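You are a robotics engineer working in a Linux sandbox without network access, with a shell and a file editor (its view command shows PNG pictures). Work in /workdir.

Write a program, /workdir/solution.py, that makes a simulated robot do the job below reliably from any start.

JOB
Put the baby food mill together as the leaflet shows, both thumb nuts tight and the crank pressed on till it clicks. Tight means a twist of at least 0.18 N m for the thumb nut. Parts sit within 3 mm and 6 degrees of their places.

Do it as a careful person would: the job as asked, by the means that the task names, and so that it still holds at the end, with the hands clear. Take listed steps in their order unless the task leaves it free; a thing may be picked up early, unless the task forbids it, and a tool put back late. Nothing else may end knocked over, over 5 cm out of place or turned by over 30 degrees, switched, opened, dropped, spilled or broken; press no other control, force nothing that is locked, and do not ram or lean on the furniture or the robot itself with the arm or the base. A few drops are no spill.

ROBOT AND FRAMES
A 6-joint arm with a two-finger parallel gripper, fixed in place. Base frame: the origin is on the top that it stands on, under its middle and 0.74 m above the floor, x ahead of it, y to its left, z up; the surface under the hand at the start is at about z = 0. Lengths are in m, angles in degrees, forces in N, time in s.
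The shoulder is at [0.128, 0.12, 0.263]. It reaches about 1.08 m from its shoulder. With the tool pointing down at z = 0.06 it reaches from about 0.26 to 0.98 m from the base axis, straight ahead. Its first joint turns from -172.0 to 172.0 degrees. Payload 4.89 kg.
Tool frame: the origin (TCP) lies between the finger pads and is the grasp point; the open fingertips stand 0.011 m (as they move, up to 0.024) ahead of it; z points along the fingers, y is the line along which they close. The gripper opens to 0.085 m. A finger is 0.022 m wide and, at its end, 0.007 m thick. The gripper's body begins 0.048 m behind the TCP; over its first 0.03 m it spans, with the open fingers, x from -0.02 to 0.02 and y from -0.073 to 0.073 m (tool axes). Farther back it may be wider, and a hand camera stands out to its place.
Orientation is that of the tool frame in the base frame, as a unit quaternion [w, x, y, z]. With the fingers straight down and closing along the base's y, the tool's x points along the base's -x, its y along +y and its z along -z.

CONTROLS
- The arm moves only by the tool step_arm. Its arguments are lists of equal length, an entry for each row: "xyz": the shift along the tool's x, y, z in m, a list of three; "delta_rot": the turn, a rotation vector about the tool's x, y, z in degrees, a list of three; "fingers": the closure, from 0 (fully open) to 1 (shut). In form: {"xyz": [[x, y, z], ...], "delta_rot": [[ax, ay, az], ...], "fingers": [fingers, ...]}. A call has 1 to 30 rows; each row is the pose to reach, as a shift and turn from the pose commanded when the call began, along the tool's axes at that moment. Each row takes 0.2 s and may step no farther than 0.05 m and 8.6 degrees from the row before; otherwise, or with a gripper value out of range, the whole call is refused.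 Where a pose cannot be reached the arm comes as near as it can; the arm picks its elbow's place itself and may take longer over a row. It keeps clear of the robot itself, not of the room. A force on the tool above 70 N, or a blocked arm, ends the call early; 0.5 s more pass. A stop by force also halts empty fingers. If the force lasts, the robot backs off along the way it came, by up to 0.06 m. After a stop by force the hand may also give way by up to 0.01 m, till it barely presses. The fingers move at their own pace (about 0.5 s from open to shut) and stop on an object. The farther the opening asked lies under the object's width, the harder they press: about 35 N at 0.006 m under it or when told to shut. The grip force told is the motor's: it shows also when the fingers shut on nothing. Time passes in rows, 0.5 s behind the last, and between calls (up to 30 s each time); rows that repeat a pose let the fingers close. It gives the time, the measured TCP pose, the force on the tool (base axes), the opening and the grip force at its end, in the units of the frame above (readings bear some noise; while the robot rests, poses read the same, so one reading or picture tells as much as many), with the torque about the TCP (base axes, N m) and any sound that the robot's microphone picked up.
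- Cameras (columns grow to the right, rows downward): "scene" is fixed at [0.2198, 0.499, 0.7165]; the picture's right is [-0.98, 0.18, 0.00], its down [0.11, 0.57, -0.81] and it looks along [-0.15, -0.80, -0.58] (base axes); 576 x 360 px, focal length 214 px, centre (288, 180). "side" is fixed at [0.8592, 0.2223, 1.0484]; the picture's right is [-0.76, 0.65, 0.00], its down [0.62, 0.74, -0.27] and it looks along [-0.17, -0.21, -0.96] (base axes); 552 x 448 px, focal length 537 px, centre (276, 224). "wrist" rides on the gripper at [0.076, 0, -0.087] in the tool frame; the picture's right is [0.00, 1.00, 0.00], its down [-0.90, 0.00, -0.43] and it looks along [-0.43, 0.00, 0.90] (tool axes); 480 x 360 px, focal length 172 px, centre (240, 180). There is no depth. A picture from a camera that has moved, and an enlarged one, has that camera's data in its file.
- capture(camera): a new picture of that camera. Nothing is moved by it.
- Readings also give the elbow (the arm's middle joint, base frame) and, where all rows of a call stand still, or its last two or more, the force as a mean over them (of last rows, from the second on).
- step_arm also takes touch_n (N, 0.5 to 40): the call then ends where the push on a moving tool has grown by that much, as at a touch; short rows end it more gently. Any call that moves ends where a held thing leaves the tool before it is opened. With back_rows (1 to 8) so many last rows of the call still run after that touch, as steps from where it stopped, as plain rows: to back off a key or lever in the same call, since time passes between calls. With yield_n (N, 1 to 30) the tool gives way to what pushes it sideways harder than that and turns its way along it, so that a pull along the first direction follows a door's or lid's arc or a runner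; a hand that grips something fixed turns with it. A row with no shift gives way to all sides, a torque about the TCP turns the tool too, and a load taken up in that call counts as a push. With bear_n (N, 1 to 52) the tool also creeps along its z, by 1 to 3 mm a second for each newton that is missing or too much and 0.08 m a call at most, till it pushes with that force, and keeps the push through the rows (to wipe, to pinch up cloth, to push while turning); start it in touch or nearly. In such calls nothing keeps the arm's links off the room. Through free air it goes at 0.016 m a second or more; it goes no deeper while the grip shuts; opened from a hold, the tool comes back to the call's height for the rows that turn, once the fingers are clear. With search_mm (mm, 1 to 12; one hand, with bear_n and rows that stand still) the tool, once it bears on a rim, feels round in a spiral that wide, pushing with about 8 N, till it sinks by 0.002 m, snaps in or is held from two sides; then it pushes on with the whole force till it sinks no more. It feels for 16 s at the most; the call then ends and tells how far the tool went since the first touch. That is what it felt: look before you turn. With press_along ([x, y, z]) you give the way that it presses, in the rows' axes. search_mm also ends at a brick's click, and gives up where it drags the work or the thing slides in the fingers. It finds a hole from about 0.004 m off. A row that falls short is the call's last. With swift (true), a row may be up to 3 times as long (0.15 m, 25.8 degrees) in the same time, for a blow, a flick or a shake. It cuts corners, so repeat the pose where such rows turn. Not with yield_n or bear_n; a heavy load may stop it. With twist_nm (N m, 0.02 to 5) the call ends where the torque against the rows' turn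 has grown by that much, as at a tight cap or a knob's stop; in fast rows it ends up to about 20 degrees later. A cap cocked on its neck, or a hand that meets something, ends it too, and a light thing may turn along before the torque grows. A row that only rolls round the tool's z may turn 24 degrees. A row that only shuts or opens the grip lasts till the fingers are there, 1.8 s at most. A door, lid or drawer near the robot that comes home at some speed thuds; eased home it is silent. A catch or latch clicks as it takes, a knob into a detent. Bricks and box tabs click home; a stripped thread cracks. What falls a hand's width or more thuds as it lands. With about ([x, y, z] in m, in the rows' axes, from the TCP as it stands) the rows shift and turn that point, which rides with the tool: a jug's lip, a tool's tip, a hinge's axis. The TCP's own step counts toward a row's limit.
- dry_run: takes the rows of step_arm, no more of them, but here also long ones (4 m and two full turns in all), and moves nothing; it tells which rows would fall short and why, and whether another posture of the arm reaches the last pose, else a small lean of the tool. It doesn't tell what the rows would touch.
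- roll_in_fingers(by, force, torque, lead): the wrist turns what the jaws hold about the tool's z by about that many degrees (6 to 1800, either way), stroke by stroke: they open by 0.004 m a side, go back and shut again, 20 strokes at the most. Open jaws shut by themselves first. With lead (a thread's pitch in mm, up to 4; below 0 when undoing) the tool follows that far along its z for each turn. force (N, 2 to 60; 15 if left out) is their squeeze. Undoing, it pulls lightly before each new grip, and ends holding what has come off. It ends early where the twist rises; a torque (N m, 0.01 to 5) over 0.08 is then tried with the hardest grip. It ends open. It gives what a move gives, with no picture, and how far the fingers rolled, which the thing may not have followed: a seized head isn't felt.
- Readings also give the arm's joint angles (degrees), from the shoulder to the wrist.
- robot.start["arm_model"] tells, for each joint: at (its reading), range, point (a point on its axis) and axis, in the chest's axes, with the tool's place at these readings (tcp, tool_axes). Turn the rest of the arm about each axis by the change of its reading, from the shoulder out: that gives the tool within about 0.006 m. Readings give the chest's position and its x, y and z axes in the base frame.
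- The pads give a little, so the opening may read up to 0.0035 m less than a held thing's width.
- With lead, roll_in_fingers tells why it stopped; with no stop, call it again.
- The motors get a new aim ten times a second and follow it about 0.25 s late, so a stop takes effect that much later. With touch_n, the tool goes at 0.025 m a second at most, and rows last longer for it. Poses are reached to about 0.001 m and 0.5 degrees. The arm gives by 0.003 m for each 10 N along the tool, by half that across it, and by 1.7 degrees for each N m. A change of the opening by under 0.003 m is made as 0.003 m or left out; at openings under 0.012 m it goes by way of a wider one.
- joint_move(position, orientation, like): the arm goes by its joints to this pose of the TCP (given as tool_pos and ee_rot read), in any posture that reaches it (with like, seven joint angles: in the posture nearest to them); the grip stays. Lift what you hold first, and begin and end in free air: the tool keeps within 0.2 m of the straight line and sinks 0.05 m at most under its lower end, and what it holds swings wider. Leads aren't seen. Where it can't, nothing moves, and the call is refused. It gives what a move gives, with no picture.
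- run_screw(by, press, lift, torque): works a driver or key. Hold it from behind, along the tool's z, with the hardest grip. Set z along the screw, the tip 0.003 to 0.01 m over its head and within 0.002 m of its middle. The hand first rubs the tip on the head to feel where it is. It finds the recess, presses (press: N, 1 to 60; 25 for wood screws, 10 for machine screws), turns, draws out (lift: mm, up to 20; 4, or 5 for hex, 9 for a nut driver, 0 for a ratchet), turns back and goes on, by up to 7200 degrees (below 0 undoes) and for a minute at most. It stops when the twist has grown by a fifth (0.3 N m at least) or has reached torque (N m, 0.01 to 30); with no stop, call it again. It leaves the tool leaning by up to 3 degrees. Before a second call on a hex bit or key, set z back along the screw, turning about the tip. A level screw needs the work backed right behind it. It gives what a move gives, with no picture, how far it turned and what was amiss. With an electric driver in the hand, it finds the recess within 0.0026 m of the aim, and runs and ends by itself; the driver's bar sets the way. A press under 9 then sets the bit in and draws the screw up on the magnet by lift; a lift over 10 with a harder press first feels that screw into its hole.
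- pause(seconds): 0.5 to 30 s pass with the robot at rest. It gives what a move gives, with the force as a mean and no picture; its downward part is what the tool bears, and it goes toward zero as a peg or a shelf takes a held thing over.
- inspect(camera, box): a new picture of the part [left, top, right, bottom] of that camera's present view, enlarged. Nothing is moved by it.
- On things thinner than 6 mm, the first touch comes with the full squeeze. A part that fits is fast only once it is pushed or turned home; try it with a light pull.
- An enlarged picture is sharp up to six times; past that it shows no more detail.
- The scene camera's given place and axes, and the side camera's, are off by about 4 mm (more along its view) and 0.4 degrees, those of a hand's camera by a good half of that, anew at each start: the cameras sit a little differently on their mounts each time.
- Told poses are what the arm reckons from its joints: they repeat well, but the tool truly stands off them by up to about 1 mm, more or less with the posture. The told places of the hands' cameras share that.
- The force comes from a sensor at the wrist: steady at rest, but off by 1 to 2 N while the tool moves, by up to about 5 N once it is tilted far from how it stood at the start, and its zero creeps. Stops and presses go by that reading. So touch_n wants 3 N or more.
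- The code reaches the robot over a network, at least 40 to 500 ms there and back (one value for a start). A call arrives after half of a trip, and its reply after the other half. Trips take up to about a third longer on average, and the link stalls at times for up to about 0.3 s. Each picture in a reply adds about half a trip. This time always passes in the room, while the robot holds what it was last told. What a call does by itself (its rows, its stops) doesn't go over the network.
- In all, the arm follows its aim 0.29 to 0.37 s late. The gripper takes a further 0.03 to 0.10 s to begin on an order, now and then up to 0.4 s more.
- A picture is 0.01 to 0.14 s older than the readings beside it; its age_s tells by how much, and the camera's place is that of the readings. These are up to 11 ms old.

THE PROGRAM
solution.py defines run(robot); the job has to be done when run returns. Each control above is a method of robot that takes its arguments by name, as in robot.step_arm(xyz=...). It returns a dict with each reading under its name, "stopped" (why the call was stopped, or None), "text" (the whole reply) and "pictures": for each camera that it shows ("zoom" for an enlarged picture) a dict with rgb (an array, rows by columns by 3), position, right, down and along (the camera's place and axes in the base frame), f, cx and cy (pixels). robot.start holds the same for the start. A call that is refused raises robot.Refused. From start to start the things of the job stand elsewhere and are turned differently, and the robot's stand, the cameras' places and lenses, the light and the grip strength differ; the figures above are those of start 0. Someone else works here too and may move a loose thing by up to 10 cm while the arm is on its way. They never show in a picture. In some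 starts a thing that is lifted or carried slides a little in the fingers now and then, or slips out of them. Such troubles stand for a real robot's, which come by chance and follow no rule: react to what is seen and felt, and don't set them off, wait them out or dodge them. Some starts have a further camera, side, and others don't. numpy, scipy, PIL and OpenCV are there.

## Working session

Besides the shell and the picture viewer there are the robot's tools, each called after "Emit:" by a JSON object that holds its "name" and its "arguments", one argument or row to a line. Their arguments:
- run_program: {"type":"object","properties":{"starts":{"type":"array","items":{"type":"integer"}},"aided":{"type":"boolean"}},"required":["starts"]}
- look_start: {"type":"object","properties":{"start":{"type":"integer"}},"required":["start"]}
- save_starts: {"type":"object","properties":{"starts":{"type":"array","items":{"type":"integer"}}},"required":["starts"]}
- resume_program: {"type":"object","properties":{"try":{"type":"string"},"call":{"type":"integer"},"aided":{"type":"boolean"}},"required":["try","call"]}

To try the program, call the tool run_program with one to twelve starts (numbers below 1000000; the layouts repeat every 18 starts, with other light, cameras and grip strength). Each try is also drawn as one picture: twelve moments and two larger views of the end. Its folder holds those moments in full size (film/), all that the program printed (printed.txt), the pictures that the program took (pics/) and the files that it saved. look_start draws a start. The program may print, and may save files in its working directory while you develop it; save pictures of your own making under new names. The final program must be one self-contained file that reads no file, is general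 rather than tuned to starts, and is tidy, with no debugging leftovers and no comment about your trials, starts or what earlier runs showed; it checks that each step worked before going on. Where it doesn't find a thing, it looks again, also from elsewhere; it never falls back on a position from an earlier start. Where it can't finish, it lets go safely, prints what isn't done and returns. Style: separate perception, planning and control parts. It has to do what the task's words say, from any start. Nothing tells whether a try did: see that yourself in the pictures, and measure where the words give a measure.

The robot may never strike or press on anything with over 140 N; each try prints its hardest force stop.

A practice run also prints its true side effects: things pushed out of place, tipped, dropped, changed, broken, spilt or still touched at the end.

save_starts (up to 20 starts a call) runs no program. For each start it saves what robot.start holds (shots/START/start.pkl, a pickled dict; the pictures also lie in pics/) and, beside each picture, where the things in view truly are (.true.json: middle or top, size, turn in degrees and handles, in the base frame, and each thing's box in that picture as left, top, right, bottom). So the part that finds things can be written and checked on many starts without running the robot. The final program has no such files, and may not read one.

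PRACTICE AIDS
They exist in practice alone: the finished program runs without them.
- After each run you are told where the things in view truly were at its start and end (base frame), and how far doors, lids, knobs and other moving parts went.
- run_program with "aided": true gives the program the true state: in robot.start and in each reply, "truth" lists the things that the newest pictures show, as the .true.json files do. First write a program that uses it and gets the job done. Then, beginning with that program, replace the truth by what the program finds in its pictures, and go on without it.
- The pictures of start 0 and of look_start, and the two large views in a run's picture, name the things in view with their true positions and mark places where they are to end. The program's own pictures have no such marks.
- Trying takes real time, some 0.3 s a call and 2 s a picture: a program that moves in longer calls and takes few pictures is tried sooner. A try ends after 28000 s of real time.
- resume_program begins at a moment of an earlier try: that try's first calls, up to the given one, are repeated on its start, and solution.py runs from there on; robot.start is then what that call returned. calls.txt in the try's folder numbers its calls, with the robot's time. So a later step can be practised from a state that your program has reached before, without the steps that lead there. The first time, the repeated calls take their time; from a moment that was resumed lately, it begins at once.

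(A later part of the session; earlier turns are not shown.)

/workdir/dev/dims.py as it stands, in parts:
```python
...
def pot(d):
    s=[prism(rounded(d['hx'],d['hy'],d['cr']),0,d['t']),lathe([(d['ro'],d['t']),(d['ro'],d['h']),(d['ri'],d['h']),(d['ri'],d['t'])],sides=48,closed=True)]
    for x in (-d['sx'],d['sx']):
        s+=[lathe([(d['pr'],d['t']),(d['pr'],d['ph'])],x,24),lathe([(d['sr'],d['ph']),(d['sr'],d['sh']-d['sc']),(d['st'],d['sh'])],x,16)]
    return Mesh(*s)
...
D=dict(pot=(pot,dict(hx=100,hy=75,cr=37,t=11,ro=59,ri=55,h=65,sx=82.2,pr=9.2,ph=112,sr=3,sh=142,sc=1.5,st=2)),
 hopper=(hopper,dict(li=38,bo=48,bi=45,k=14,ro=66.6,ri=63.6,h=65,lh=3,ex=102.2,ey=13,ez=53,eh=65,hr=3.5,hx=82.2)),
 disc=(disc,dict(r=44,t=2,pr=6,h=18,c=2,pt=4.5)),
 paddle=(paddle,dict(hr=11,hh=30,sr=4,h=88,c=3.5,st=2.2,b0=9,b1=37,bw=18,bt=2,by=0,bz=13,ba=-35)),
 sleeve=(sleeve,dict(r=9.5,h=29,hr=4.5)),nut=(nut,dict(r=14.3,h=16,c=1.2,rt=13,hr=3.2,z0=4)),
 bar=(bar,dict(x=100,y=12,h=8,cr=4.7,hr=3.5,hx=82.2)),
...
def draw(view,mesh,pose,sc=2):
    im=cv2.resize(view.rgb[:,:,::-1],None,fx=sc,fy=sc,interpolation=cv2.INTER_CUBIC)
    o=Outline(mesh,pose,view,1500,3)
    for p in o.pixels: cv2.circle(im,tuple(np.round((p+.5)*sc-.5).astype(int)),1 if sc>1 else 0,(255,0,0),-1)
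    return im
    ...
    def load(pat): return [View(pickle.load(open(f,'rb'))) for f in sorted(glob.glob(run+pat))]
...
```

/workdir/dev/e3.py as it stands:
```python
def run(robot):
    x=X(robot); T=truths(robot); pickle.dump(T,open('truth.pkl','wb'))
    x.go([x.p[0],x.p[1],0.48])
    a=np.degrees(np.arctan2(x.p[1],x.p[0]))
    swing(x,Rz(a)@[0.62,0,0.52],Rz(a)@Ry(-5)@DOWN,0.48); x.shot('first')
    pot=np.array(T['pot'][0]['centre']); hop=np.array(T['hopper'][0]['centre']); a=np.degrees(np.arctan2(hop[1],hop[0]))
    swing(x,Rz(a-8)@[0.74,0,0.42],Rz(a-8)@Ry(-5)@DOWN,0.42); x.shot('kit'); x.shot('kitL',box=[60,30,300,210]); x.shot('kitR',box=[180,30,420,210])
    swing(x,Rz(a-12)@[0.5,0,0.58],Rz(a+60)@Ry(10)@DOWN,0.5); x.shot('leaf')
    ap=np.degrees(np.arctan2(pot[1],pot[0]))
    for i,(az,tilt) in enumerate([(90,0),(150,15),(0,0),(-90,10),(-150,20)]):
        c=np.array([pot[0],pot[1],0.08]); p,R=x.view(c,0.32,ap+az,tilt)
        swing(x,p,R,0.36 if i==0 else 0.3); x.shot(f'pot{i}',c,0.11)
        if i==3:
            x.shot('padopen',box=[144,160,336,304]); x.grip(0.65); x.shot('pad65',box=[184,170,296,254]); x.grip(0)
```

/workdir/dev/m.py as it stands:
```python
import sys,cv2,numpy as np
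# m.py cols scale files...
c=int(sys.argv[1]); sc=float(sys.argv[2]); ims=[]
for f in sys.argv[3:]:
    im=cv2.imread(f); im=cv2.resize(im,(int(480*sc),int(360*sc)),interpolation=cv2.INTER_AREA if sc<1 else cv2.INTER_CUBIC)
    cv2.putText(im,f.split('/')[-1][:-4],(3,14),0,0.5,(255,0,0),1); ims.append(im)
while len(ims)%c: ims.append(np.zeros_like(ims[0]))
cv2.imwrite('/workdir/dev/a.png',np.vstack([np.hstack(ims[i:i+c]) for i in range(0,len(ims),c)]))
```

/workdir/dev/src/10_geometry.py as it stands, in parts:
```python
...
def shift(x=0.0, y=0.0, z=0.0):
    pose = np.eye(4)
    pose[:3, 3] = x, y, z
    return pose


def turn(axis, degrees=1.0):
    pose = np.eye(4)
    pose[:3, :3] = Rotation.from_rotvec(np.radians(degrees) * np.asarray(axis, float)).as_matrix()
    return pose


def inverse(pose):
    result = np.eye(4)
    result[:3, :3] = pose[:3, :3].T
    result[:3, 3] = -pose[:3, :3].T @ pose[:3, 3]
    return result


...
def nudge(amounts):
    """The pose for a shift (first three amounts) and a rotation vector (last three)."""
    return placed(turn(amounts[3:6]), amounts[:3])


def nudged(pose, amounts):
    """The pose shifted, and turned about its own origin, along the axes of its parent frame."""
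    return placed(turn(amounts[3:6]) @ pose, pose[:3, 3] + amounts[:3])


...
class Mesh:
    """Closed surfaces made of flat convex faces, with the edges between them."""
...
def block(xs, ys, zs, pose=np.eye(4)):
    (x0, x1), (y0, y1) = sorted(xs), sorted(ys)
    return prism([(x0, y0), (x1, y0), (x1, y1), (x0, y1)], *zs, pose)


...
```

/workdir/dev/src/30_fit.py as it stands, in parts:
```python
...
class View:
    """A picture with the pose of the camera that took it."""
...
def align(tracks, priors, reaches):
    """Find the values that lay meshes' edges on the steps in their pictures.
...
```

Emit:
{"name": "run_program", "arguments": {
  "starts": [18,19,20,21,22,23],
  "aided": true
}}

```text
start 18: the program ran to its end; ended at 34 s after 23 calls; force stops 0; side effects: none; picture: runs/005_start18/film.png
truly, at the start (base frame, m): food mill pot middle [0.627, 0.085, 0.071], turned 140.0 degrees; mill hopper middle [0.923, -0.068, 0.033], turned 134.0 degrees; sieve disc middle [0.847, -0.315, 0.009], turned -174.0 degrees; mill paddle middle [0.706, -0.223, 0.044], turned 37.0 degrees; pressure sleeve middle [0.81, -0.209, 0.015], turned 146.0 degrees; bridge bar middle [0.806, -0.142, 0.004], turned 135.0 degrees; thumb nut middle [0.664, -0.108, 0.008], turned 122.0 degrees; thumb nut middle [0.903, -0.233, 0.008], turned -45.0 degrees; mill crank middle [0.793, 0.005, 0.02], turned -137.0 degrees; food mill leaflet middle [0.383, -0.076, 0.133], turned 146.0 degrees
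truly, at the end (base frame, m): food mill pot middle [0.627, 0.085, 0.071], turned 140.0 degrees; mill hopper middle [0.923, -0.068, 0.033], turned 134.0 degrees; sieve disc middle [0.847, -0.315, 0.009], turned -174.0 degrees; mill paddle middle [0.706, -0.223, 0.044], turned 37.0 degrees; pressure sleeve middle [0.81, -0.209, 0.015], turned 146.0 degrees; bridge bar middle [0.806, -0.142, 0.004], turned 135.0 degrees; thumb nut middle [0.664, -0.108, 0.008], turned 122.0 degrees; thumb nut middle [0.903, -0.233, 0.008], turned -45.0 degrees; mill crank middle [0.793, 0.005, 0.02], turned -137.0 degrees; food mill leaflet middle [0.383, -0.076, 0.133], turned 146.0 degrees
go [0.6291 0.0573 0.48  ] err mm [-0.2  0.  -0.2] [0. 0. 0.] F [0.2, 0.2, 0.1] q [-7.8, 8.9, 0.0, 75.4, 84.3, 90.0, -7.8]
swing [0.617 0.056 0.52 ] err [0.3 0.  0.4] q [-8.5, 5.0, 0.0, 75.2, 85.0, 88.9, -13.7] -13.8
swing [ 0.723 -0.157  0.42 ] err [ 0.6 -0.1 -0.8] q [-25.0, 21.5, 0.0, 69.4, 95.7, 88.9, -12.7] -12.8
swing [ 0.48 -0.14  0.58] err [-0.2  0.   0.3] q [-30.4, -4.4, 0.0, 74.6, 69.5, 99.9, -86.2] -86.1
swing [0.635 0.024 0.282] err [-0.1  0.7 -0.1] q [-11.1, 13.3, 0.0, 99.6, 113.1, 89.8, -108.8] -108.8
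swing [0.634 0.082 0.291] err [-0.2  0.1  0.4] q [-3.0, 8.9, 0.0, 108.8, 131.7, 95.1, -161.4] -161.5
swing [0.566 0.077 0.282] err [ 0.2 -0.4 -0.8] q [-6.6, 5.1, 0.0, 109.5, 114.5, 90.0, -14.4] -14.3
swing [0.624 0.11  0.29 ] err [0.  0.4 0.4] q [-6.6, 12.7, 0.0, 98.9, 109.1, 80.3, 75.3] 75.4
grip 0.65 0.0297 0.0 [-0.3, 0.2, 0.3] [0.6234, 0.1108, 0.2901]
grip 0 0.0851 0.0 [-0.2, 0.3, 0.5] [0.6234, 0.1108, 0.29]
swing [0.618 0.078 0.291] err [-0.3 -0.7  0.6] q [-12.6, 4.7, 0.0, 114.3, 132.0, 74.8, 131.5] 131.5

start 19: the program ran to its end; ended at 37 s after 23 calls; force stops 0; side effects: none; picture: runs/005_start19/film.png
truly, at the start (base frame, m): food mill pot middle [0.573, 0.067, 0.071], turned -31.0 degrees; mill hopper middle [0.937, -0.088, 0.033], turned -58.0 degrees; sieve disc middle [0.83, -0.304, 0.009], turned -59.0 degrees; mill paddle middle [0.711, -0.236, 0.044], turned 61.0 degrees; pressure sleeve middle [0.652, -0.177, 0.015], turned 124.0 degrees; bridge bar middle [0.761, -0.12, 0.004], turned 131.0 degrees; thumb nut middle [0.701, -0.149, 0.008], turned 83.0 degrees; thumb nut middle [0.892, -0.227, 0.008], turned -20.0 degrees; mill crank middle [0.791, -0.016, 0.02], turned -135.0 degrees; food mill leaflet middle [0.363, -0.162, 0.133], turned 142.0 degrees
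truly, at the end (base frame, m): food mill pot middle [0.573, 0.067, 0.071], turned -31.0 degrees; mill hopper middle [0.937, -0.088, 0.033], turned -58.0 degrees; sieve disc middle [0.83, -0.304, 0.009], turned -59.0 degrees; mill paddle middle [0.711, -0.236, 0.044], turned 61.0 degrees; pressure sleeve middle [0.652, -0.177, 0.015], turned 124.0 degrees; bridge bar middle [0.761, -0.12, 0.004], turned 131.0 degrees; thumb nut middle [0.701, -0.149, 0.008], turned 83.0 degrees; thumb nut middle [0.892, -0.227, 0.008], turned -20.0 degrees; mill crank middle [0.791, -0.016, 0.02], turned -135.0 degrees; food mill leaflet middle [0.363, -0.162, 0.133], turned 142.0 degrees
go [0.6443 0.0159 0.48  ] err mm [ 0.1 -0.2 -0.3] [0. 0. 0.] F [0.4, -0.6, -0.2] q [-11.7, 10.7, 0.0, 73.2, 84.0, 90.0, -11.7]
swing [0.62  0.015 0.52 ] err [-0.  -0.2  0. ] q [-12.8, 5.0, 0.0, 75.1, 84.7, 88.9, -14.3] -14.2
swing [ 0.72  -0.171  0.42 ] err [ 0.  -0.3  0.6] q [-26.4, 21.3, 0.0, 69.7, 96.1, 88.6, -13.1] -12.9
swing [ 0.477 -0.149  0.58 ] err [0.7 2.1 0.8] q [-31.4, -4.5, 0.0, 74.6, 69.6, 100.1, -85.6] -86.3
swing [0.58  0.006 0.282] err [-1.  -0.  -0.8] q [-14.4, 6.2, 0.0, 108.2, 114.2, 89.9, -110.9] -111.0
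swing [0.58  0.064 0.291] err [-0.4  0.5  0.4] q [-5.7, 1.3, 0.0, 117.2, 132.7, 94.4, -163.3] -162.9
swing [0.512 0.06  0.282] err [-0.1 -0.3 -0.2] q [-9.6, -2.9, 0.0, 117.6, 114.9, 90.0, -16.0] -16.2
swing [0.57  0.092 0.29 ] err [-0.5  0.2  0.2] q [-9.3, 5.2, 0.0, 107.8, 110.2, 80.5, 73.7] 73.7
grip 0.65 0.0304 0.1 [0.0, 0.1, 0.7] [0.5695, 0.0925, 0.2898]
grip 0 0.0851 0.0 [0.5, 0.1, 0.9] [0.5695, 0.0925, 0.2898]
swing [0.564 0.06  0.291] err [ 0.4 -0.  -0. ] q [-16.4, -3.1, 0.0, 122.1, 131.2, 74.2, 128.7] 128.7

start 20: the program ran to its end; ended at 38 s after 23 calls; force stops 0; side effects: none; picture: runs/005_start20/film.png
truly, at the start (base frame, m): food mill pot middle [0.582, 0.028, 0.071], turned 51.0 degrees; mill hopper middle [0.909, -0.158, 0.033], turned 143.0 degrees; sieve disc middle [0.852, -0.382, 0.009], turned 136.0 degrees; mill paddle middle [0.726, -0.308, 0.044], turned 33.0 degrees; pressure sleeve middle [0.687, -0.238, 0.015], turned -169.0 degrees; bridge bar middle [0.766, -0.197, 0.004], turned 136.0 degrees; thumb nut middle [0.665, -0.176, 0.008], turned 91.0 degrees; thumb nut middle [0.879, -0.305, 0.008], turned -44.0 degrees; mill crank middle [0.73, -0.038, 0.011], turned 23.0 degrees
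truly, at the end (base frame, m): food mill pot middle [0.582, 0.028, 0.071], turned 51.0 degrees; mill hopper middle [0.909, -0.158, 0.033], turned 143.0 degrees; sieve disc middle [0.852, -0.382, 0.009], turned 136.0 degrees; mill paddle middle [0.726, -0.308, 0.044], turned 33.0 degrees; pressure sleeve middle [0.687, -0.238, 0.015], turned -169.0 degrees; bridge bar middle [0.766, -0.197, 0.004], turned 136.0 degrees; thumb nut middle [0.665, -0.176, 0.008], turned 91.0 degrees; thumb nut middle [0.879, -0.305, 0.008], turned -44.0 degrees; mill crank middle [0.73, -0.038, 0.011], turned 23.0 degrees; food mill leaflet middle [0.315, -0.158, 0.133], turned 131.0 degrees
go [0.5924 0.3177 0.48  ] err mm [-0.4  0.  -0.7] [0. 0. 0.] F [1.0, 0.6, 0.6] q [18.4, 15.9, 0.0, 66.8, 82.8, 90.0, 18.3]
swing [0.546 0.293 0.52 ] err [-0.   0.1  0.7] q [17.1, 6.0, 0.0, 74.0, 84.9, 89.1, -11.0] -11.2
swing [ 0.704 -0.227  0.42 ] err [ 2.4  0.2 -1.1] q [-31.2, 21.9, 0.0, 69.0, 95.8, 88.4, -13.7] -13.2
swing [ 0.464 -0.186  0.58 ] err [0.1 2.6 0.7] q [-36.3, -4.2, 0.0, 74.3, 69.4, 100.1, -86.1] -86.8
swing [ 0.585 -0.034  0.282] err [ 0.  -1.  -0.7] q [-18.5, 7.0, 0.0, 107.3, 114.2, 90.0, -111.2] -111.2
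swing [0.588 0.025 0.291] err [-0.4 -0.1 -0. ] q [-9.9, 2.0, 0.0, 116.6, 133.0, 94.6, -163.2] -163.2
swing [0.52  0.025 0.282] err [-0.3  0.1  0.1] q [-13.7, -2.1, 0.0, 116.8, 114.9, 90.1, -16.8] -16.5
swing [0.581 0.054 0.29 ] err [ 0.5 -0.4 -0.1] q [-13.5, 6.3, 0.0, 106.5, 109.6, 80.6, 73.6] 73.4
grip 0.65 0.03 0.0 [-0.4, 1.1, 0.6] [0.5813, 0.0532, 0.2894]
grip 0 0.0853 0.0 [-0.1, 0.7, 0.4] [0.5813, 0.0532, 0.2894]
swing [0.573 0.022 0.291] err [-0.4  0.6 -0.3] q [-20.7, -2.4, 0.0, 121.7, 131.6, 73.7, 128.7] 128.4

start 21: the program ran to its end; ended at 32 s after 23 calls; force stops 0; side effects: none; picture: runs/005_start21/film.png
truly, at the start (base frame, m): food mill pot middle [0.524, -0.298, 0.071], turned 106.0 degrees; mill hopper middle [0.573, -0.662, 0.033], turned 86.0 degrees; sieve disc middle [0.334, -0.755, 0.009], turned -175.0 degrees; mill paddle middle [0.332, -0.646, 0.044], turned 1.0 degrees; pressure sleeve middle [0.391, -0.589, 0.015], turned 113.0 degrees; bridge bar middle [0.47, -0.62, 0.004], turned 90.0 degrees; thumb nut middle [0.391, -0.536, 0.008], turned -76.0 degrees; thumb nut middle [0.426, -0.695, 0.008], turned -89.0 degrees; mill crank middle [0.548, -0.525, 0.02], turned 176.0 degrees; food mill leaflet middle [0.215, -0.306, 0.133], turned 84.0 degrees
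truly, at the end (base frame, m): food mill pot middle [0.524, -0.298, 0.071], turned 106.0 degrees; mill hopper middle [0.573, -0.662, 0.033], turned 86.0 degrees; sieve disc middle [0.334, -0.755, 0.009], turned -175.0 degrees; mill paddle middle [0.332, -0.646, 0.044], turned 1.0 degrees; pressure sleeve middle [0.391, -0.589, 0.015], turned 113.0 degrees; bridge bar middle [0.47, -0.62, 0.004], turned 90.0 degrees; thumb nut middle [0.391, -0.536, 0.008], turned -76.0 degrees; thumb nut middle [0.426, -0.695, 0.008], turned -89.0 degrees; mill crank middle [0.548, -0.525, 0.02], turned 176.0 degrees; food mill leaflet middle [0.215, -0.306, 0.133], turned 84.0 degrees
go [ 0.2885 -0.4556  0.48  ] err mm [0.1 0.5 0.3] [-0.11  0.    0.  ] F [0.1, 0.0, -0.3] q [-78.6, 0.1, 0.0, 84.9, 85.1, 90.0, -78.6]
swing [ 0.332 -0.524  0.52 ] err [-0.4 -1.  -0.5] q [-76.5, 9.4, 0.0, 70.2, 84.0, 88.1, -18.8] -18.7
swing [ 0.402 -0.621  0.42 ] err [-0.3 -0.2 -0.2] q [-72.5, 25.5, 0.0, 63.6, 94.0, 88.8, -15.4] -15.4
swing [ 0.241 -0.438  0.58 ] err [ 0.7  0.7 -0.4] q [-78.6, -0.8, 0.0, 71.5, 70.8, 100.0, -89.5] -89.5
swing [ 0.494 -0.352  0.282] err [-0.9 -0.5 -0.8] q [-53.0, 11.2, 0.0, 102.4, 113.5, 90.0, -113.2] -113.3
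swing [ 0.528 -0.304  0.291] err [-0.4  0.4  0.7] q [-45.3, 5.7, 0.0, 112.6, 132.9, 93.8, -166.0] -166.2
swing [ 0.47  -0.268  0.282] err [ 0.6 -0.7 -0.1] q [-48.9, 2.3, 0.0, 112.3, 114.3, 90.1, -19.4] -19.3
swing [ 0.537 -0.276  0.29 ] err [-0.5  0.3  0.6] q [-48.6, 9.8, 0.0, 102.3, 108.9, 80.2, 70.7] 70.9
grip 0.65 0.0295 0.1 [-0.2, -0.3, -0.2] [0.5361, -0.2755, 0.2903]
grip 0 0.0853 0.0 [-0.3, -0.7, 0.2] [0.5361, -0.2755, 0.2902]
swing [ 0.513 -0.298  0.291] err [0.6 0.4 0.2] q [-55.1, 2.0, 0.0, 116.9, 130.8, 73.7, 126.4] 126.0

start 22: the program ran to its end; ended at 33 s after 23 calls; force stops 0; side effects: none; picture: runs/005_start22/film.png
truly, at the start (base frame, m): food mill pot middle [0.642, 0.077, 0.071], turned -145.0 degrees; mill hopper middle [0.916, -0.117, 0.033], turned 135.0 degrees; sieve disc middle [0.791, -0.328, 0.009], turned 175.0 degrees; mill paddle middle [0.741, -0.222, 0.044], turned 39.0 degrees; pressure sleeve middle [0.829, -0.238, 0.015], turned -163.0 degrees; bridge bar middle [0.806, -0.142, 0.004], turned 135.0 degrees; thumb nut middle [0.694, -0.15, 0.008], turned 141.0 degrees; thumb nut middle [0.905, -0.251, 0.008], turned 62.0 degrees; mill crank middle [0.82, -0.004, 0.011], turned -127.0 degrees; food mill leaflet middle [0.404, -0.096, 0.133], turned 133.0 degrees
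truly, at the end (base frame, m): food mill pot middle [0.642, 0.077, 0.071], turned -145.0 degrees; mill hopper middle [0.916, -0.117, 0.033], turned 135.0 degrees; sieve disc middle [0.791, -0.328, 0.009], turned 175.0 degrees; mill paddle middle [0.741, -0.222, 0.044], turned 39.0 degrees; pressure sleeve middle [0.829, -0.238, 0.015], turned -163.0 degrees; bridge bar middle [0.806, -0.142, 0.004], turned 135.0 degrees; thumb nut middle [0.694, -0.15, 0.008], turned 141.0 degrees; thumb nut middle [0.905, -0.251, 0.008], turned 62.0 degrees; mill crank middle [0.82, -0.004, 0.011], turned -127.0 degrees; food mill leaflet middle [0.404, -0.096, 0.133], turned 133.0 degrees
go [0.4883 0.0433 0.48  ] err mm [-0.3  0.5 -0.1] [ 0.   -0.11  0.  ] F [-0.3, 0.0, -0.6] q [-12.3, -11.0, 0.0, 94.9, 84.0, 90.0, -12.3]
swing [0.618 0.055 0.52 ] err [ 0.6 -0.2  0.2] q [-8.7, 5.0, 0.0, 75.2, 85.0, 88.8, -13.7] -13.8
swing [ 0.714 -0.195  0.42 ] err [ 0.1 -0.1  0.1] q [-28.4, 21.6, 0.0, 69.1, 95.5, 88.8, -13.3] -13.0
swing [ 0.472 -0.165  0.58 ] err [ 0.2  1.5 -0.8] q [-33.6, -4.4, 0.0, 74.7, 69.7, 100.0, -85.9] -86.5
swing [0.649 0.016 0.282] err [-0.3  0.2  0.5] q [-11.6, 15.1, 0.0, 97.3, 112.6, 90.1, -108.6] -108.4
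swing [0.649 0.074 0.291] err [-0.5 -0.2 -0.3] q [-3.9, 10.6, 0.0, 106.8, 131.5, 94.8, -161.4] -161.3
swing [0.581 0.07  0.282] err [-0.  -0.1 -0.2] q [-7.1, 6.9, 0.0, 107.3, 114.2, 90.2, -13.6] -14.0
swing [0.639 0.102 0.29 ] err [ 0.  -0.2  0.4] q [-7.4, 14.4, 0.0, 96.8, 108.8, 80.0, 75.7] 75.7
grip 0.65 0.0291 0.1 [-0.3, -0.4, 0.2] [0.6389, 0.1022, 0.29]
grip 0 0.0851 0.1 [-0.2, 0.0, 0.2] [0.6389, 0.1022, 0.29]
swing [0.633 0.07  0.291] err [ 0.4 -0.3 -0.1] q [-13.0, 6.6, 0.0, 112.4, 132.3, 75.0, 131.8] 131.9

start 23: the program ran to its end; ended at 41 s after 23 calls; force stops 0; side effects: none; picture: runs/005_start23/film.png
truly, at the start (base frame, m): food mill pot middle [0.641, 0.059, 0.071], turned 26.0 degrees; mill hopper middle [0.967, -0.129, 0.033], turned 136.0 degrees; sieve disc middle [0.855, -0.348, 0.009], turned -152.0 degrees; mill paddle middle [0.761, -0.262, 0.044], turned 54.0 degrees; pressure sleeve middle [0.748, -0.183, 0.015], turned -165.0 degrees; bridge bar middle [0.836, -0.18, 0.004], turned 133.0 degrees; thumb nut middle [0.667, -0.185, 0.008], turned -175.0 degrees; thumb nut middle [0.947, -0.272, 0.008], turned -54.0 degrees; mill crank middle [0.825, -0.043, 0.02], turned -121.0 degrees; food mill leaflet middle [0.5, -0.241, 0.133], turned 134.0 degrees
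truly, at the end (base frame, m): food mill pot middle [0.641, 0.059, 0.071], turned 26.0 degrees; mill hopper middle [0.967, -0.129, 0.033], turned 136.0 degrees; sieve disc middle [0.855, -0.348, 0.009], turned -152.0 degrees; mill paddle middle [0.761, -0.262, 0.044], turned 54.0 degrees; pressure sleeve middle [0.748, -0.183, 0.015], turned -165.0 degrees; bridge bar middle [0.836, -0.18, 0.004], turned 133.0 degrees; thumb nut middle [0.667, -0.185, 0.008], turned -175.0 degrees; thumb nut middle [0.947, -0.272, 0.008], turned -54.0 degrees; mill crank middle [0.825, -0.043, 0.02], turned -121.0 degrees; food mill leaflet middle [0.5, -0.241, 0.133], turned 134.0 degrees
go [0.4616 0.1075 0.48  ] err mm [-0.4  0.1  0.7] [0. 0. 0.] F [0.0, 0.0, -0.4] q [-3.8, -13.1, 0.0, 96.4, 83.4, 90.0, -3.7]
swing [0.604 0.141 0.52 ] err [ 0.6  0.3 -0.7] q [0.4, 5.1, 0.0, 75.3, 85.4, 89.1, -12.8] -12.9
swing [ 0.713 -0.199  0.42 ] err [-1.1 -1.2 -2. ] q [-28.9, 21.7, 0.0, 69.2, 95.3, 88.7, -13.3] -13.0
swing [ 0.471 -0.168  0.58 ] err [-0.1  1.7  0.3] q [-34.0, -4.4, 0.0, 74.6, 69.6, 99.9, -86.4] -86.5
swing [ 0.647 -0.002  0.282] err [ 1.4 -1.2 -0.4] q [-13.4, 15.0, 0.0, 97.5, 112.6, 90.3, -108.4] -108.7
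swing [0.648 0.056 0.291] err [-0.8 -0.6 -0.3] q [-5.7, 10.1, 0.0, 107.5, 131.8, 94.8, -161.8] -161.5
swing [0.58  0.053 0.282] err [ 0.3  0.5 -0.2] q [-9.0, 6.5, 0.0, 107.7, 114.1, 89.9, -14.2] -14.3
swing [0.639 0.084 0.29 ] err [ 0.  -0.4  0.4] q [-9.1, 14.0, 0.0, 97.3, 109.0, 80.3, 75.4] 75.5
grip 0.65 0.0295 0.1 [-0.4, 0.3, 1.1] [0.6385, 0.0842, 0.2899]
grip 0 0.0852 0.1 [-0.2, 0.4, 0.8] [0.6385, 0.0842, 0.2899]
swing [0.632 0.053 0.291] err [ 0.1 -0.  -0.1] q [-14.9, 6.2, 0.0, 112.9, 132.3, 74.7, 131.7] 131.6
```

```bash
cd /workdir; (echo "def print(*a,**k): pass"; cat dev/xlib.py dev/e3.py) > solution.py
```

```text
(no output)
```

Emit:
{"name": "run_program", "arguments": {
  "starts": [24,26,28,29,30,31,33,34],
  "aided": true
}}

```text
start 24: the program ran to its end; ended at 33 s after 23 calls; force stops 0; side effects: none; picture: runs/006_start24/film.png
truly, at the start (base frame, m): food mill pot middle [0.631, -0.041, 0.071], turned -14.0 degrees; mill hopper middle [0.945, -0.196, 0.033], turned 141.0 degrees; sieve disc middle [0.85, -0.425, 0.009], turned -166.0 degrees; mill paddle middle [0.79, -0.298, 0.044], turned 49.0 degrees; pressure sleeve middle [0.737, -0.209, 0.015], turned -167.0 degrees; bridge bar middle [0.841, -0.247, 0.004], turned 135.0 degrees; thumb nut middle [0.72, -0.26, 0.008], turned -48.0 degrees; thumb nut middle [0.944, -0.36, 0.008], turned -32.0 degrees; mill crank middle [0.826, -0.102, 0.02], turned -121.0 degrees; food mill leaflet middle [0.398, -0.159, 0.133], turned 130.0 degrees
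truly, at the end (base frame, m): food mill pot middle [0.631, -0.041, 0.071], turned -14.0 degrees; mill hopper middle [0.945, -0.196, 0.033], turned 141.0 degrees; sieve disc middle [0.85, -0.425, 0.009], turned -166.0 degrees; mill paddle middle [0.79, -0.298, 0.044], turned 49.0 degrees; pressure sleeve middle [0.737, -0.209, 0.015], turned -167.0 degrees; bridge bar middle [0.841, -0.247, 0.004], turned 135.0 degrees; thumb nut middle [0.72, -0.26, 0.008], turned -48.0 degrees; thumb nut middle [0.944, -0.36, 0.008], turned -32.0 degrees; mill crank middle [0.826, -0.102, 0.02], turned -121.0 degrees; food mill leaflet middle [0.398, -0.159, 0.133], turned 130.0 degrees

start 26: the program ran to its end; ended at 32 s after 23 calls; force stops 0; side effects: none; picture: runs/006_start26/film.png
truly, at the start (base frame, m): food mill pot middle [0.628, -0.02, 0.071], turned 24.0 degrees; mill hopper middle [0.958, -0.203, 0.033], turned 134.0 degrees; sieve disc middle [0.853, -0.425, 0.009], turned -69.0 degrees; mill paddle middle [0.763, -0.35, 0.044], turned 39.0 degrees; pressure sleeve middle [0.74, -0.25, 0.015], turned -107.0 degrees; bridge bar middle [0.825, -0.244, 0.004], turned 133.0 degrees; thumb nut middle [0.726, -0.156, 0.008], turned 47.0 degrees; thumb nut middle [0.944, -0.34, 0.008], turned 81.0 degrees; mill crank middle [0.811, -0.1, 0.011], turned 43.0 degrees; food mill leaflet middle [0.41, -0.246, 0.133], turned 129.0 degrees
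truly, at the end (base frame, m): food mill pot middle [0.628, -0.02, 0.071], turned 24.0 degrees; mill hopper middle [0.958, -0.203, 0.033], turned 134.0 degrees; sieve disc middle [0.853, -0.425, 0.009], turned -69.0 degrees; mill paddle middle [0.763, -0.35, 0.044], turned 39.0 degrees; pressure sleeve middle [0.74, -0.25, 0.015], turned -107.0 degrees; bridge bar middle [0.825, -0.244, 0.004], turned 133.0 degrees; thumb nut middle [0.726, -0.156, 0.008], turned 47.0 degrees; thumb nut middle [0.944, -0.34, 0.008], turned 81.0 degrees; mill crank middle [0.811, -0.1, 0.011], turned 43.0 degrees; food mill leaflet middle [0.41, -0.246, 0.133], turned 129.0 degrees

start 28: the program ran to its end; ended at 42 s after 23 calls; force stops 0; side effects: none; picture: runs/006_start28/film.png
truly, at the start (base frame, m): food mill pot middle [0.691, 0.021, 0.071], turned -53.0 degrees; mill hopper middle [0.985, -0.18, 0.033], turned 137.0 degrees; sieve disc middle [0.865, -0.378, 0.009], turned 128.0 degrees; mill paddle middle [0.832, -0.29, 0.044], turned 43.0 degrees; pressure sleeve middle [0.757, -0.266, 0.015], turned -92.0 degrees; bridge bar middle [0.867, -0.214, 0.004], turned 135.0 degrees; thumb nut middle [0.73, -0.213, 0.008], turned -38.0 degrees; thumb nut middle [0.94, -0.335, 0.008], turned -36.0 degrees; mill crank middle [0.851, -0.079, 0.02], turned -131.0 degrees
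truly, at the end (base frame, m): food mill pot middle [0.691, 0.021, 0.071], turned -53.0 degrees; mill hopper middle [0.985, -0.18, 0.033], turned 137.0 degrees; sieve disc middle [0.865, -0.378, 0.009], turned 128.0 degrees; mill paddle middle [0.832, -0.29, 0.044], turned 43.0 degrees; pressure sleeve middle [0.757, -0.266, 0.015], turned -92.0 degrees; bridge bar middle [0.867, -0.214, 0.004], turned 135.0 degrees; thumb nut middle [0.73, -0.213, 0.008], turned -38.0 degrees; thumb nut middle [0.94, -0.335, 0.008], turned -36.0 degrees; mill crank middle [0.851, -0.079, 0.02], turned -131.0 degrees; food mill leaflet middle [0.535, -0.261, 0.133], turned 131.0 degrees

start 29: the program ran to its end; ended at 43 s after 23 calls; force stops 0; side effects: none; picture: runs/006_start29/film.png
truly, at the start (base frame, m): food mill pot middle [0.646, -0.07, 0.071], turned -141.0 degrees; mill hopper middle [0.911, -0.23, 0.033], turned -37.0 degrees; sieve disc middle [0.83, -0.475, 0.009], turned -111.0 degrees; mill paddle middle [0.774, -0.366, 0.044], turned 25.0 degrees; pressure sleeve middle [0.705, -0.299, 0.015], turned -60.0 degrees; bridge bar middle [0.61, -0.29, 0.004], turned 136.0 degrees; thumb nut middle [0.674, -0.225, 0.008], turned 136.0 degrees; thumb nut middle [0.907, -0.389, 0.008], turned -35.0 degrees; mill crank middle [0.752, -0.183, 0.02], turned -145.0 degrees; food mill leaflet middle [0.443, -0.351, 0.133], turned 127.0 degrees
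truly, at the end (base frame, m): food mill pot middle [0.646, -0.07, 0.071], turned -141.0 degrees; mill hopper middle [0.911, -0.23, 0.033], turned -37.0 degrees; sieve disc middle [0.83, -0.475, 0.009], turned -111.0 degrees; mill paddle middle [0.774, -0.366, 0.044], turned 25.0 degrees; pressure sleeve middle [0.705, -0.299, 0.015], turned -60.0 degrees; bridge bar middle [0.61, -0.29, 0.004], turned 136.0 degrees; thumb nut middle [0.674, -0.225, 0.008], turned 136.0 degrees; thumb nut middle [0.907, -0.389, 0.008], turned -35.0 degrees; mill crank middle [0.752, -0.183, 0.02], turned -145.0 degrees; food mill leaflet middle [0.443, -0.351, 0.133], turned 127.0 degrees

start 30: the program ran to its end; ended at 32 s after 23 calls; force stops 0; side effects: none; picture: runs/006_start30/film.png
truly, at the start (base frame, m): food mill pot middle [0.585, -0.003, 0.071], turned 132.0 degrees; mill hopper middle [0.935, -0.157, 0.033], turned 135.0 degrees; sieve disc middle [0.826, -0.389, 0.009], turned -129.0 degrees; mill paddle middle [0.754, -0.316, 0.044], turned 52.0 degrees; pressure sleeve middle [0.724, -0.186, 0.015], turned -145.0 degrees; bridge bar middle [0.806, -0.212, 0.004], turned 135.0 degrees; thumb nut middle [0.644, -0.239, 0.008], turned 171.0 degrees; thumb nut middle [0.9, -0.32, 0.008], turned 116.0 degrees; mill crank middle [0.764, -0.073, 0.011], turned 120.0 degrees
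truly, at the end (base frame, m): food mill pot middle [0.585, -0.003, 0.071], turned 132.0 degrees; mill hopper middle [0.935, -0.157, 0.033], turned 135.0 degrees; sieve disc middle [0.826, -0.389, 0.009], turned -129.0 degrees; mill paddle middle [0.754, -0.316, 0.044], turned 52.0 degrees; pressure sleeve middle [0.724, -0.186, 0.015], turned -145.0 degrees; bridge bar middle [0.806, -0.212, 0.004], turned 135.0 degrees; thumb nut middle [0.644, -0.239, 0.008], turned 171.0 degrees; thumb nut middle [0.9, -0.32, 0.008], turned 116.0 degrees; mill crank middle [0.764, -0.073, 0.011], turned 120.0 degrees; food mill leaflet middle [0.415, -0.262, 0.133], turned 137.0 degrees

start 31: the program ran to its end; ended at 37 s after 23 calls; force stops 0; side effects: none; picture: runs/006_start31/film.png
truly, at the start (base frame, m): food mill pot middle [0.635, -0.027, 0.071], turned 122.0 degrees; mill hopper middle [0.955, -0.183, 0.033], turned 140.0 degrees; sieve disc middle [0.858, -0.405, 0.009], turned -38.0 degrees; mill paddle middle [0.747, -0.347, 0.044], turned 46.0 degrees; pressure sleeve middle [0.727, -0.222, 0.015], turned 131.0 degrees; bridge bar middle [0.807, -0.219, 0.004], turned 125.0 degrees; thumb nut middle [0.672, -0.233, 0.008], turned -35.0 degrees; thumb nut middle [0.941, -0.354, 0.008], turned -47.0 degrees; mill crank middle [0.825, -0.111, 0.02], turned -146.0 degrees; food mill leaflet middle [0.424, -0.291, 0.133], turned 135.0 degrees
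truly, at the end (base frame, m): food mill pot middle [0.635, -0.027, 0.071], turned 122.0 degrees; mill hopper middle [0.955, -0.183, 0.033], turned 140.0 degrees; sieve disc middle [0.858, -0.405, 0.009], turned -38.0 degrees; mill paddle middle [0.747, -0.347, 0.044], turned 46.0 degrees; pressure sleeve middle [0.727, -0.222, 0.015], turned 131.0 degrees; bridge bar middle [0.807, -0.219, 0.004], turned 125.0 degrees; thumb nut middle [0.672, -0.233, 0.008], turned -35.0 degrees; thumb nut middle [0.941, -0.354, 0.008], turned -47.0 degrees; mill crank middle [0.825, -0.111, 0.02], turned -146.0 degrees; food mill leaflet middle [0.424, -0.291, 0.133], turned 135.0 degrees

start 33: the program ran to its end; ended at 33 s after 23 calls; force stops 0; side effects: none; picture: runs/006_start33/film.png
truly, at the start (base frame, m): food mill pot middle [0.491, -0.411, 0.071], turned 112.0 degrees; mill hopper middle [0.585, -0.765, 0.033], turned 86.0 degrees; sieve disc middle [0.366, -0.83, 0.009], turned -80.0 degrees; mill paddle middle [0.391, -0.737, 0.044], turned 10.0 degrees; pressure sleeve middle [0.425, -0.625, 0.015], turned -93.0 degrees; bridge bar middle [0.47, -0.72, 0.004], turned 90.0 degrees; thumb nut middle [0.418, -0.671, 0.008], turned -48.0 degrees; thumb nut middle [0.456, -0.872, 0.008], turned 153.0 degrees; mill crank middle [0.542, -0.618, 0.02], turned 162.0 degrees; food mill leaflet middle [0.154, -0.381, 0.133], turned 97.0 degrees
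truly, at the end (base frame, m): food mill pot middle [0.491, -0.411, 0.071], turned 112.0 degrees; mill hopper middle [0.585, -0.765, 0.033], turned 86.0 degrees; sieve disc middle [0.366, -0.83, 0.009], turned -80.0 degrees; mill paddle middle [0.391, -0.737, 0.044], turned 10.0 degrees; pressure sleeve middle [0.425, -0.625, 0.015], turned -93.0 degrees; bridge bar middle [0.47, -0.72, 0.004], turned 90.0 degrees; thumb nut middle [0.418, -0.671, 0.008], turned -48.0 degrees; thumb nut middle [0.456, -0.872, 0.008], turned 153.0 degrees; mill crank middle [0.542, -0.618, 0.02], turned 162.0 degrees; food mill leaflet middle [0.154, -0.381, 0.133], turned 97.0 degrees

start 34: the simulator could not run this start; take another
```

```bash
cd /workdir; python3 - <<'E'
import glob,cv2,numpy as np
fs=sorted(glob.glob('runs/00[56]_*/kit.png'))[:12]+[]
import subprocess
subprocess.run(['python3','dev/m.py','4','0.9']+fs+sorted(glob.glob('runs/00[56]_*/leaf.png'))[:4])
E
```

```text
(no output)
```

View /workdir/dev/a.png

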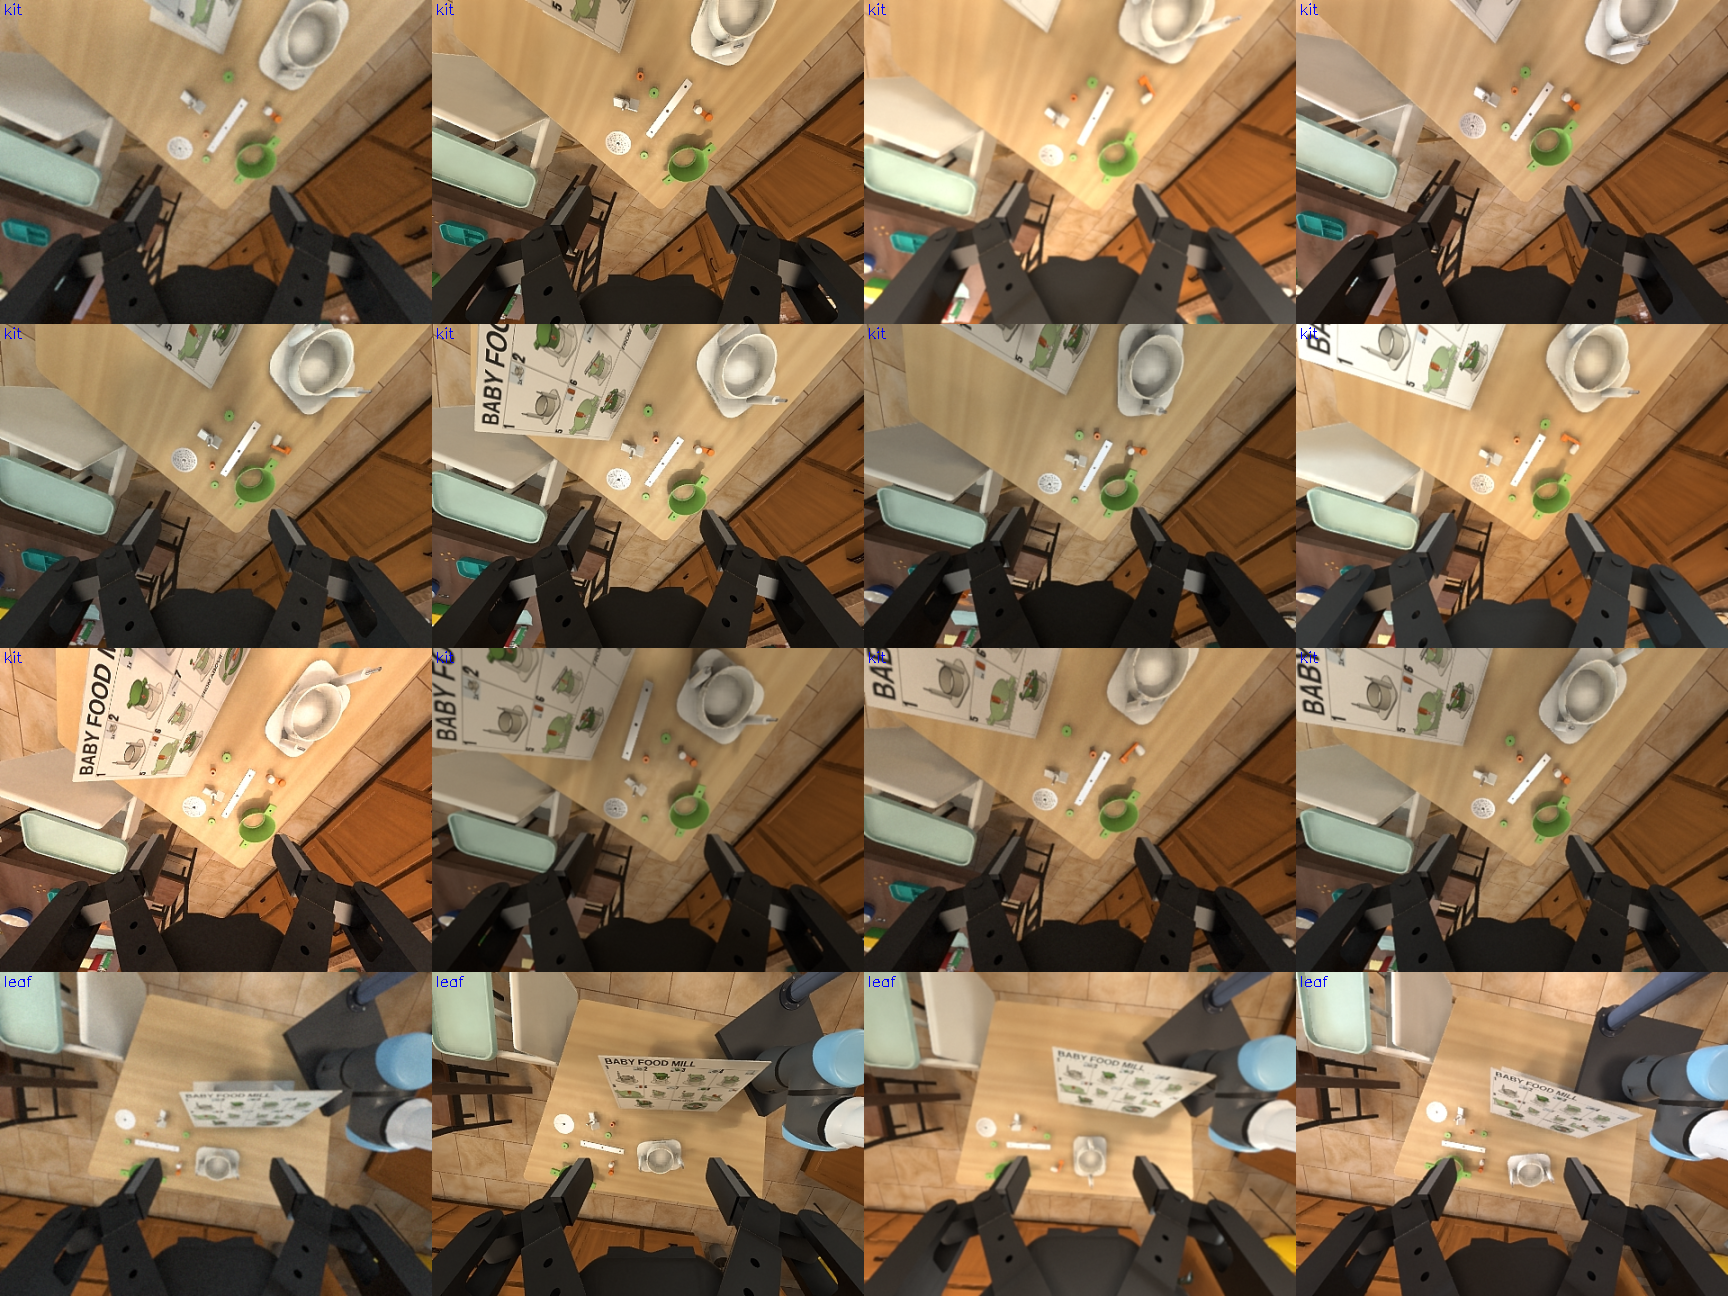

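```bash
cd /workdir; cat > dev/pads.py <<'E'
from dims import *
import io,contextlib
D['pot'][1].update(hx=99.9,hy=74.7,cr=37.3,t=12,ro=59,ri=55,h=66,sx=82.2,pr=9.2,ph=112.2,sh=142.2)
c,s=np.cos(np.radians(25.5)),np.sin(np.radians(25.5))
MOUNT=shift(.0757,0,-.0864); MOUNT[:3,:3]=np.array([[0,1,0],[-c,0,-s],[-s,0,c]]).T
def pads(d):
    return Mesh(*[block((-d['w'],d['w']),(k*(d['g']+a),k*(d['g']+b)),(d['z0'],d['z1'])) for k in (-1,1) for a,b in [(0,d['s']),(d['s'],d['t'])]])
res={'padopen':[],'pad65':[]}; cals={}
for run in sorted(glob.glob('/workdir/runs/00[56]_*/')):
    if not glob.glob(run+'pot4.pkl'): continue
    t=pickle.load(open(run+'truth.pkl','rb'))['pot'][0]; P=shift(*t['centre'][:2])@turn(Z,t['yaw'])
    V=[View(pickle.load(open(f,'rb'))) for f in sorted(glob.glob(run+'pot?.pkl'))]
    m=pot(D['pot'][1]); pri=[.003,.003,.0007,2]+[.002]*3+[.2]*3+[.0002]*15
    tr=[(m,v,(lambda x,v=v,i=i: inverse(shift(*x[10+3*i:13+3*i])@v.told@nudge(x[4:10]))@nudged(P,[*x[:3],0,0,x[3]]))) for i,v in enumerate(V)]
    f=align(tr,pri,[.008,.005,.003,.0015,.001]); cal=f.values[4:10]; cals[run]=cal
    print(run[-8:],'z',round(f.values[2]*1e3,2),np.round(cal*[1e3,1e3,1e3,1,1,1],2),np.round(f.spread[4:10]*[1e3,1e3,1e3,1,1,1],2),round(f.support,2),'view sd',(f.values[10:].std()*1e3).round(2))
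    for n,z in [('padopen',10),('pad65',22)]:
        pk=pickle.load(open(run+n+'.pkl','rb')); v=View(pk); v.told=v.pose=MOUNT
        D['pads']=(pads,dict(w=11,g=pk['gap']*500,s=1.3,t=6.6,z0=z-36,z1=z))
        # position only from the dims
        keys=['g','z1','z0','t','w']; d=dict(D['pads'][1]); mesh=pads(d)
        f=align([(mesh,v,lambda x:inverse(MOUNT@nudge(cal))@shift(*x[:3]))],[.002]*3,[.003,.002,.001,.0005])
        res[n].append(np.r_[f.values*1e3,f.support,pk['gap']*1e3])
        cv2.imwrite(f'o/{n}_{run[-3:-1]}.png',draw(v,mesh,inverse(MOUNT@nudge(cal))@shift(*f.values)))
pickle.dump(cals,open('cals.pkl','wb'))
for n in res: print(n); print(np.round(res[n],2)); print(np.mean(res[n],0).round(2),np.std(res[n],0).round(2))
E
cd dev; python3 pads.py; python3 m.py 2 1.6 o/pad*_2[08].png
```

```text
start18/ z -0.33 [ 0.04  0.01 -1.03 -0.08 -0.05  0.02] [0.56 0.52 0.59 0.08 0.09 0.18] 0.91 view sd 0.04
start19/ z 0.15 [-1.25  1.38  4.83  0.19 -0.06 -0.02] [0.52 0.5  0.59 0.08 0.09 0.18] 0.93 view sd 0.08
start20/ z -0.71 [-0.97  0.57 -4.84 -0.12 -0.01  0.03] [0.57 0.54 0.59 0.08 0.09 0.18] 0.9 view sd 0.03
start21/ z -0.14 [ 1.17  0.06 -0.65 -0.15  0.06  0.08] [0.55 0.51 0.59 0.08 0.09 0.18] 0.91 view sd 0.04
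start22/ z -0.34 [ 0.89  0.32 -0.56 -0.1   0.   -0.04] [0.54 0.52 0.6  0.08 0.09 0.18] 0.93 view sd 0.06
start23/ z -0.66 [ 0.57  0.02 -3.05  0.06 -0.07 -0.04] [0.54 0.52 0.6  0.08 0.09 0.18] 0.92 view sd 0.05
start24/ z -0.79 [ 1.1   1.41 -4.66 -0.18 -0.1  -0.07] [0.55 0.54 0.6  0.08 0.09 0.18] 0.9 view sd 0.06
start26/ z -0.11 [ 0.44 -1.75  0.67 -0.03  0.21 -0.  ] [0.55 0.52 0.59 0.08 0.09 0.18] 0.91 view sd 0.05
start28/ z -0.68 [-2.01 -0.16 -2.04  0.06 -0.12 -0.03] [0.55 0.51 0.59 0.08 0.09 0.18] 0.91 view sd 0.05
start29/ z -0.48 [-0.7   0.77  1.52 -0.21 -0.17 -0.11] [0.53 0.51 0.6  0.08 0.09 0.18] 0.92 view sd 0.07
start30/ z -0.51 [-0.18 -2.08 -1.08 -0.07  0.01  0.01] [0.56 0.5  0.59 0.08 0.09 0.18] 0.92 view sd 0.05
start31/ z -0.22 [ 0.78 -0.1   0.43  0.07 -0.13 -0.06] [0.54 0.51 0.59 0.08 0.09 0.18] 0.93 view sd 0.05
start33/ z -0.3 [-0.16 -0.61 -0.48 -0.06 -0.03  0.01] [0.54 0.52 0.59 0.08 0.09 0.18] 0.92 view sd 0.09
padopen
[[ 7.90e-01 -1.30e-01 -2.90e-01  8.40e-01  8.51e+01]
 [ 1.16e+00 -1.80e-01 -1.23e+00  8.30e-01  8.51e+01]
 [ 2.30e-01  1.50e-01  7.60e-01  8.00e-01  8.53e+01]
 [ 4.30e-01  7.00e-02 -4.70e-01  8.40e-01  8.53e+01]
 [ 8.20e-01 -5.00e-02 -3.00e-01  8.00e-01  8.51e+01]
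 [ 6.80e-01 -2.00e-02 -7.00e-01  8.20e-01  8.52e+01]
 [ 4.80e-01 -1.60e-01 -6.00e-01  8.10e-01  8.52e+01]
 [ 7.70e-01  2.10e-01 -1.40e+00  8.50e-01  8.51e+01]
 [ 7.10e-01  1.40e-01 -6.70e-01  8.20e-01  8.52e+01]
 [ 6.70e-01 -2.80e-01 -1.34e+00  8.00e-01  8.52e+01]
 [ 5.70e-01  2.00e-01 -8.80e-01  8.50e-01  8.52e+01]
 [ 8.80e-01 -1.00e-02 -9.50e-01  8.30e-01  8.53e+01]
 [ 6.90e-01 -9.00e-02 -1.44e+00  8.50e-01  8.53e+01]]
[ 6.80e-01 -1.00e-02 -7.30e-01  8.30e-01  8.52e+01] [0.22 0.15 0.58 0.02 0.08]
pad65
[[ 5.80e-01 -1.70e-01  4.70e-01  8.60e-01  2.97e+01]
 [ 1.12e+00 -2.20e-01 -6.30e-01  7.30e-01  3.04e+01]
 [ 7.50e-01  1.60e-01  7.20e-01  7.90e-01  3.00e+01]
 [ 7.70e-01  4.00e-02 -2.40e-01  8.50e-01  2.95e+01]
 [ 1.77e+00 -4.00e-02 -7.80e-01  7.90e-01  2.91e+01]
 [ 1.61e+00 -3.00e-02 -1.16e+00  8.20e-01  2.95e+01]
 [ 1.02e+00 -1.60e-01 -5.90e-01  8.20e-01  2.93e+01]
 [ 1.36e+00  2.10e-01 -1.50e+00  8.50e-01  3.00e+01]
 [ 8.80e-01  1.40e-01 -3.10e-01  8.40e-01  2.95e+01]
 [ 1.37e+00 -2.30e-01 -1.52e+00  8.40e-01  2.96e+01]
 [ 9.40e-01  2.20e-01 -7.20e-01  8.70e-01  3.00e+01]
 [ 1.73e+00  3.00e-02 -1.24e+00  8.30e-01  2.92e+01]
 [ 1.70e+00 -1.00e-01 -1.95e+00  8.10e-01  2.95e+01]]
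[ 1.200e+00 -1.000e-02 -7.300e-01  8.200e-01  2.964e+01] [0.4  0.15 0.74 0.04 0.36]
```

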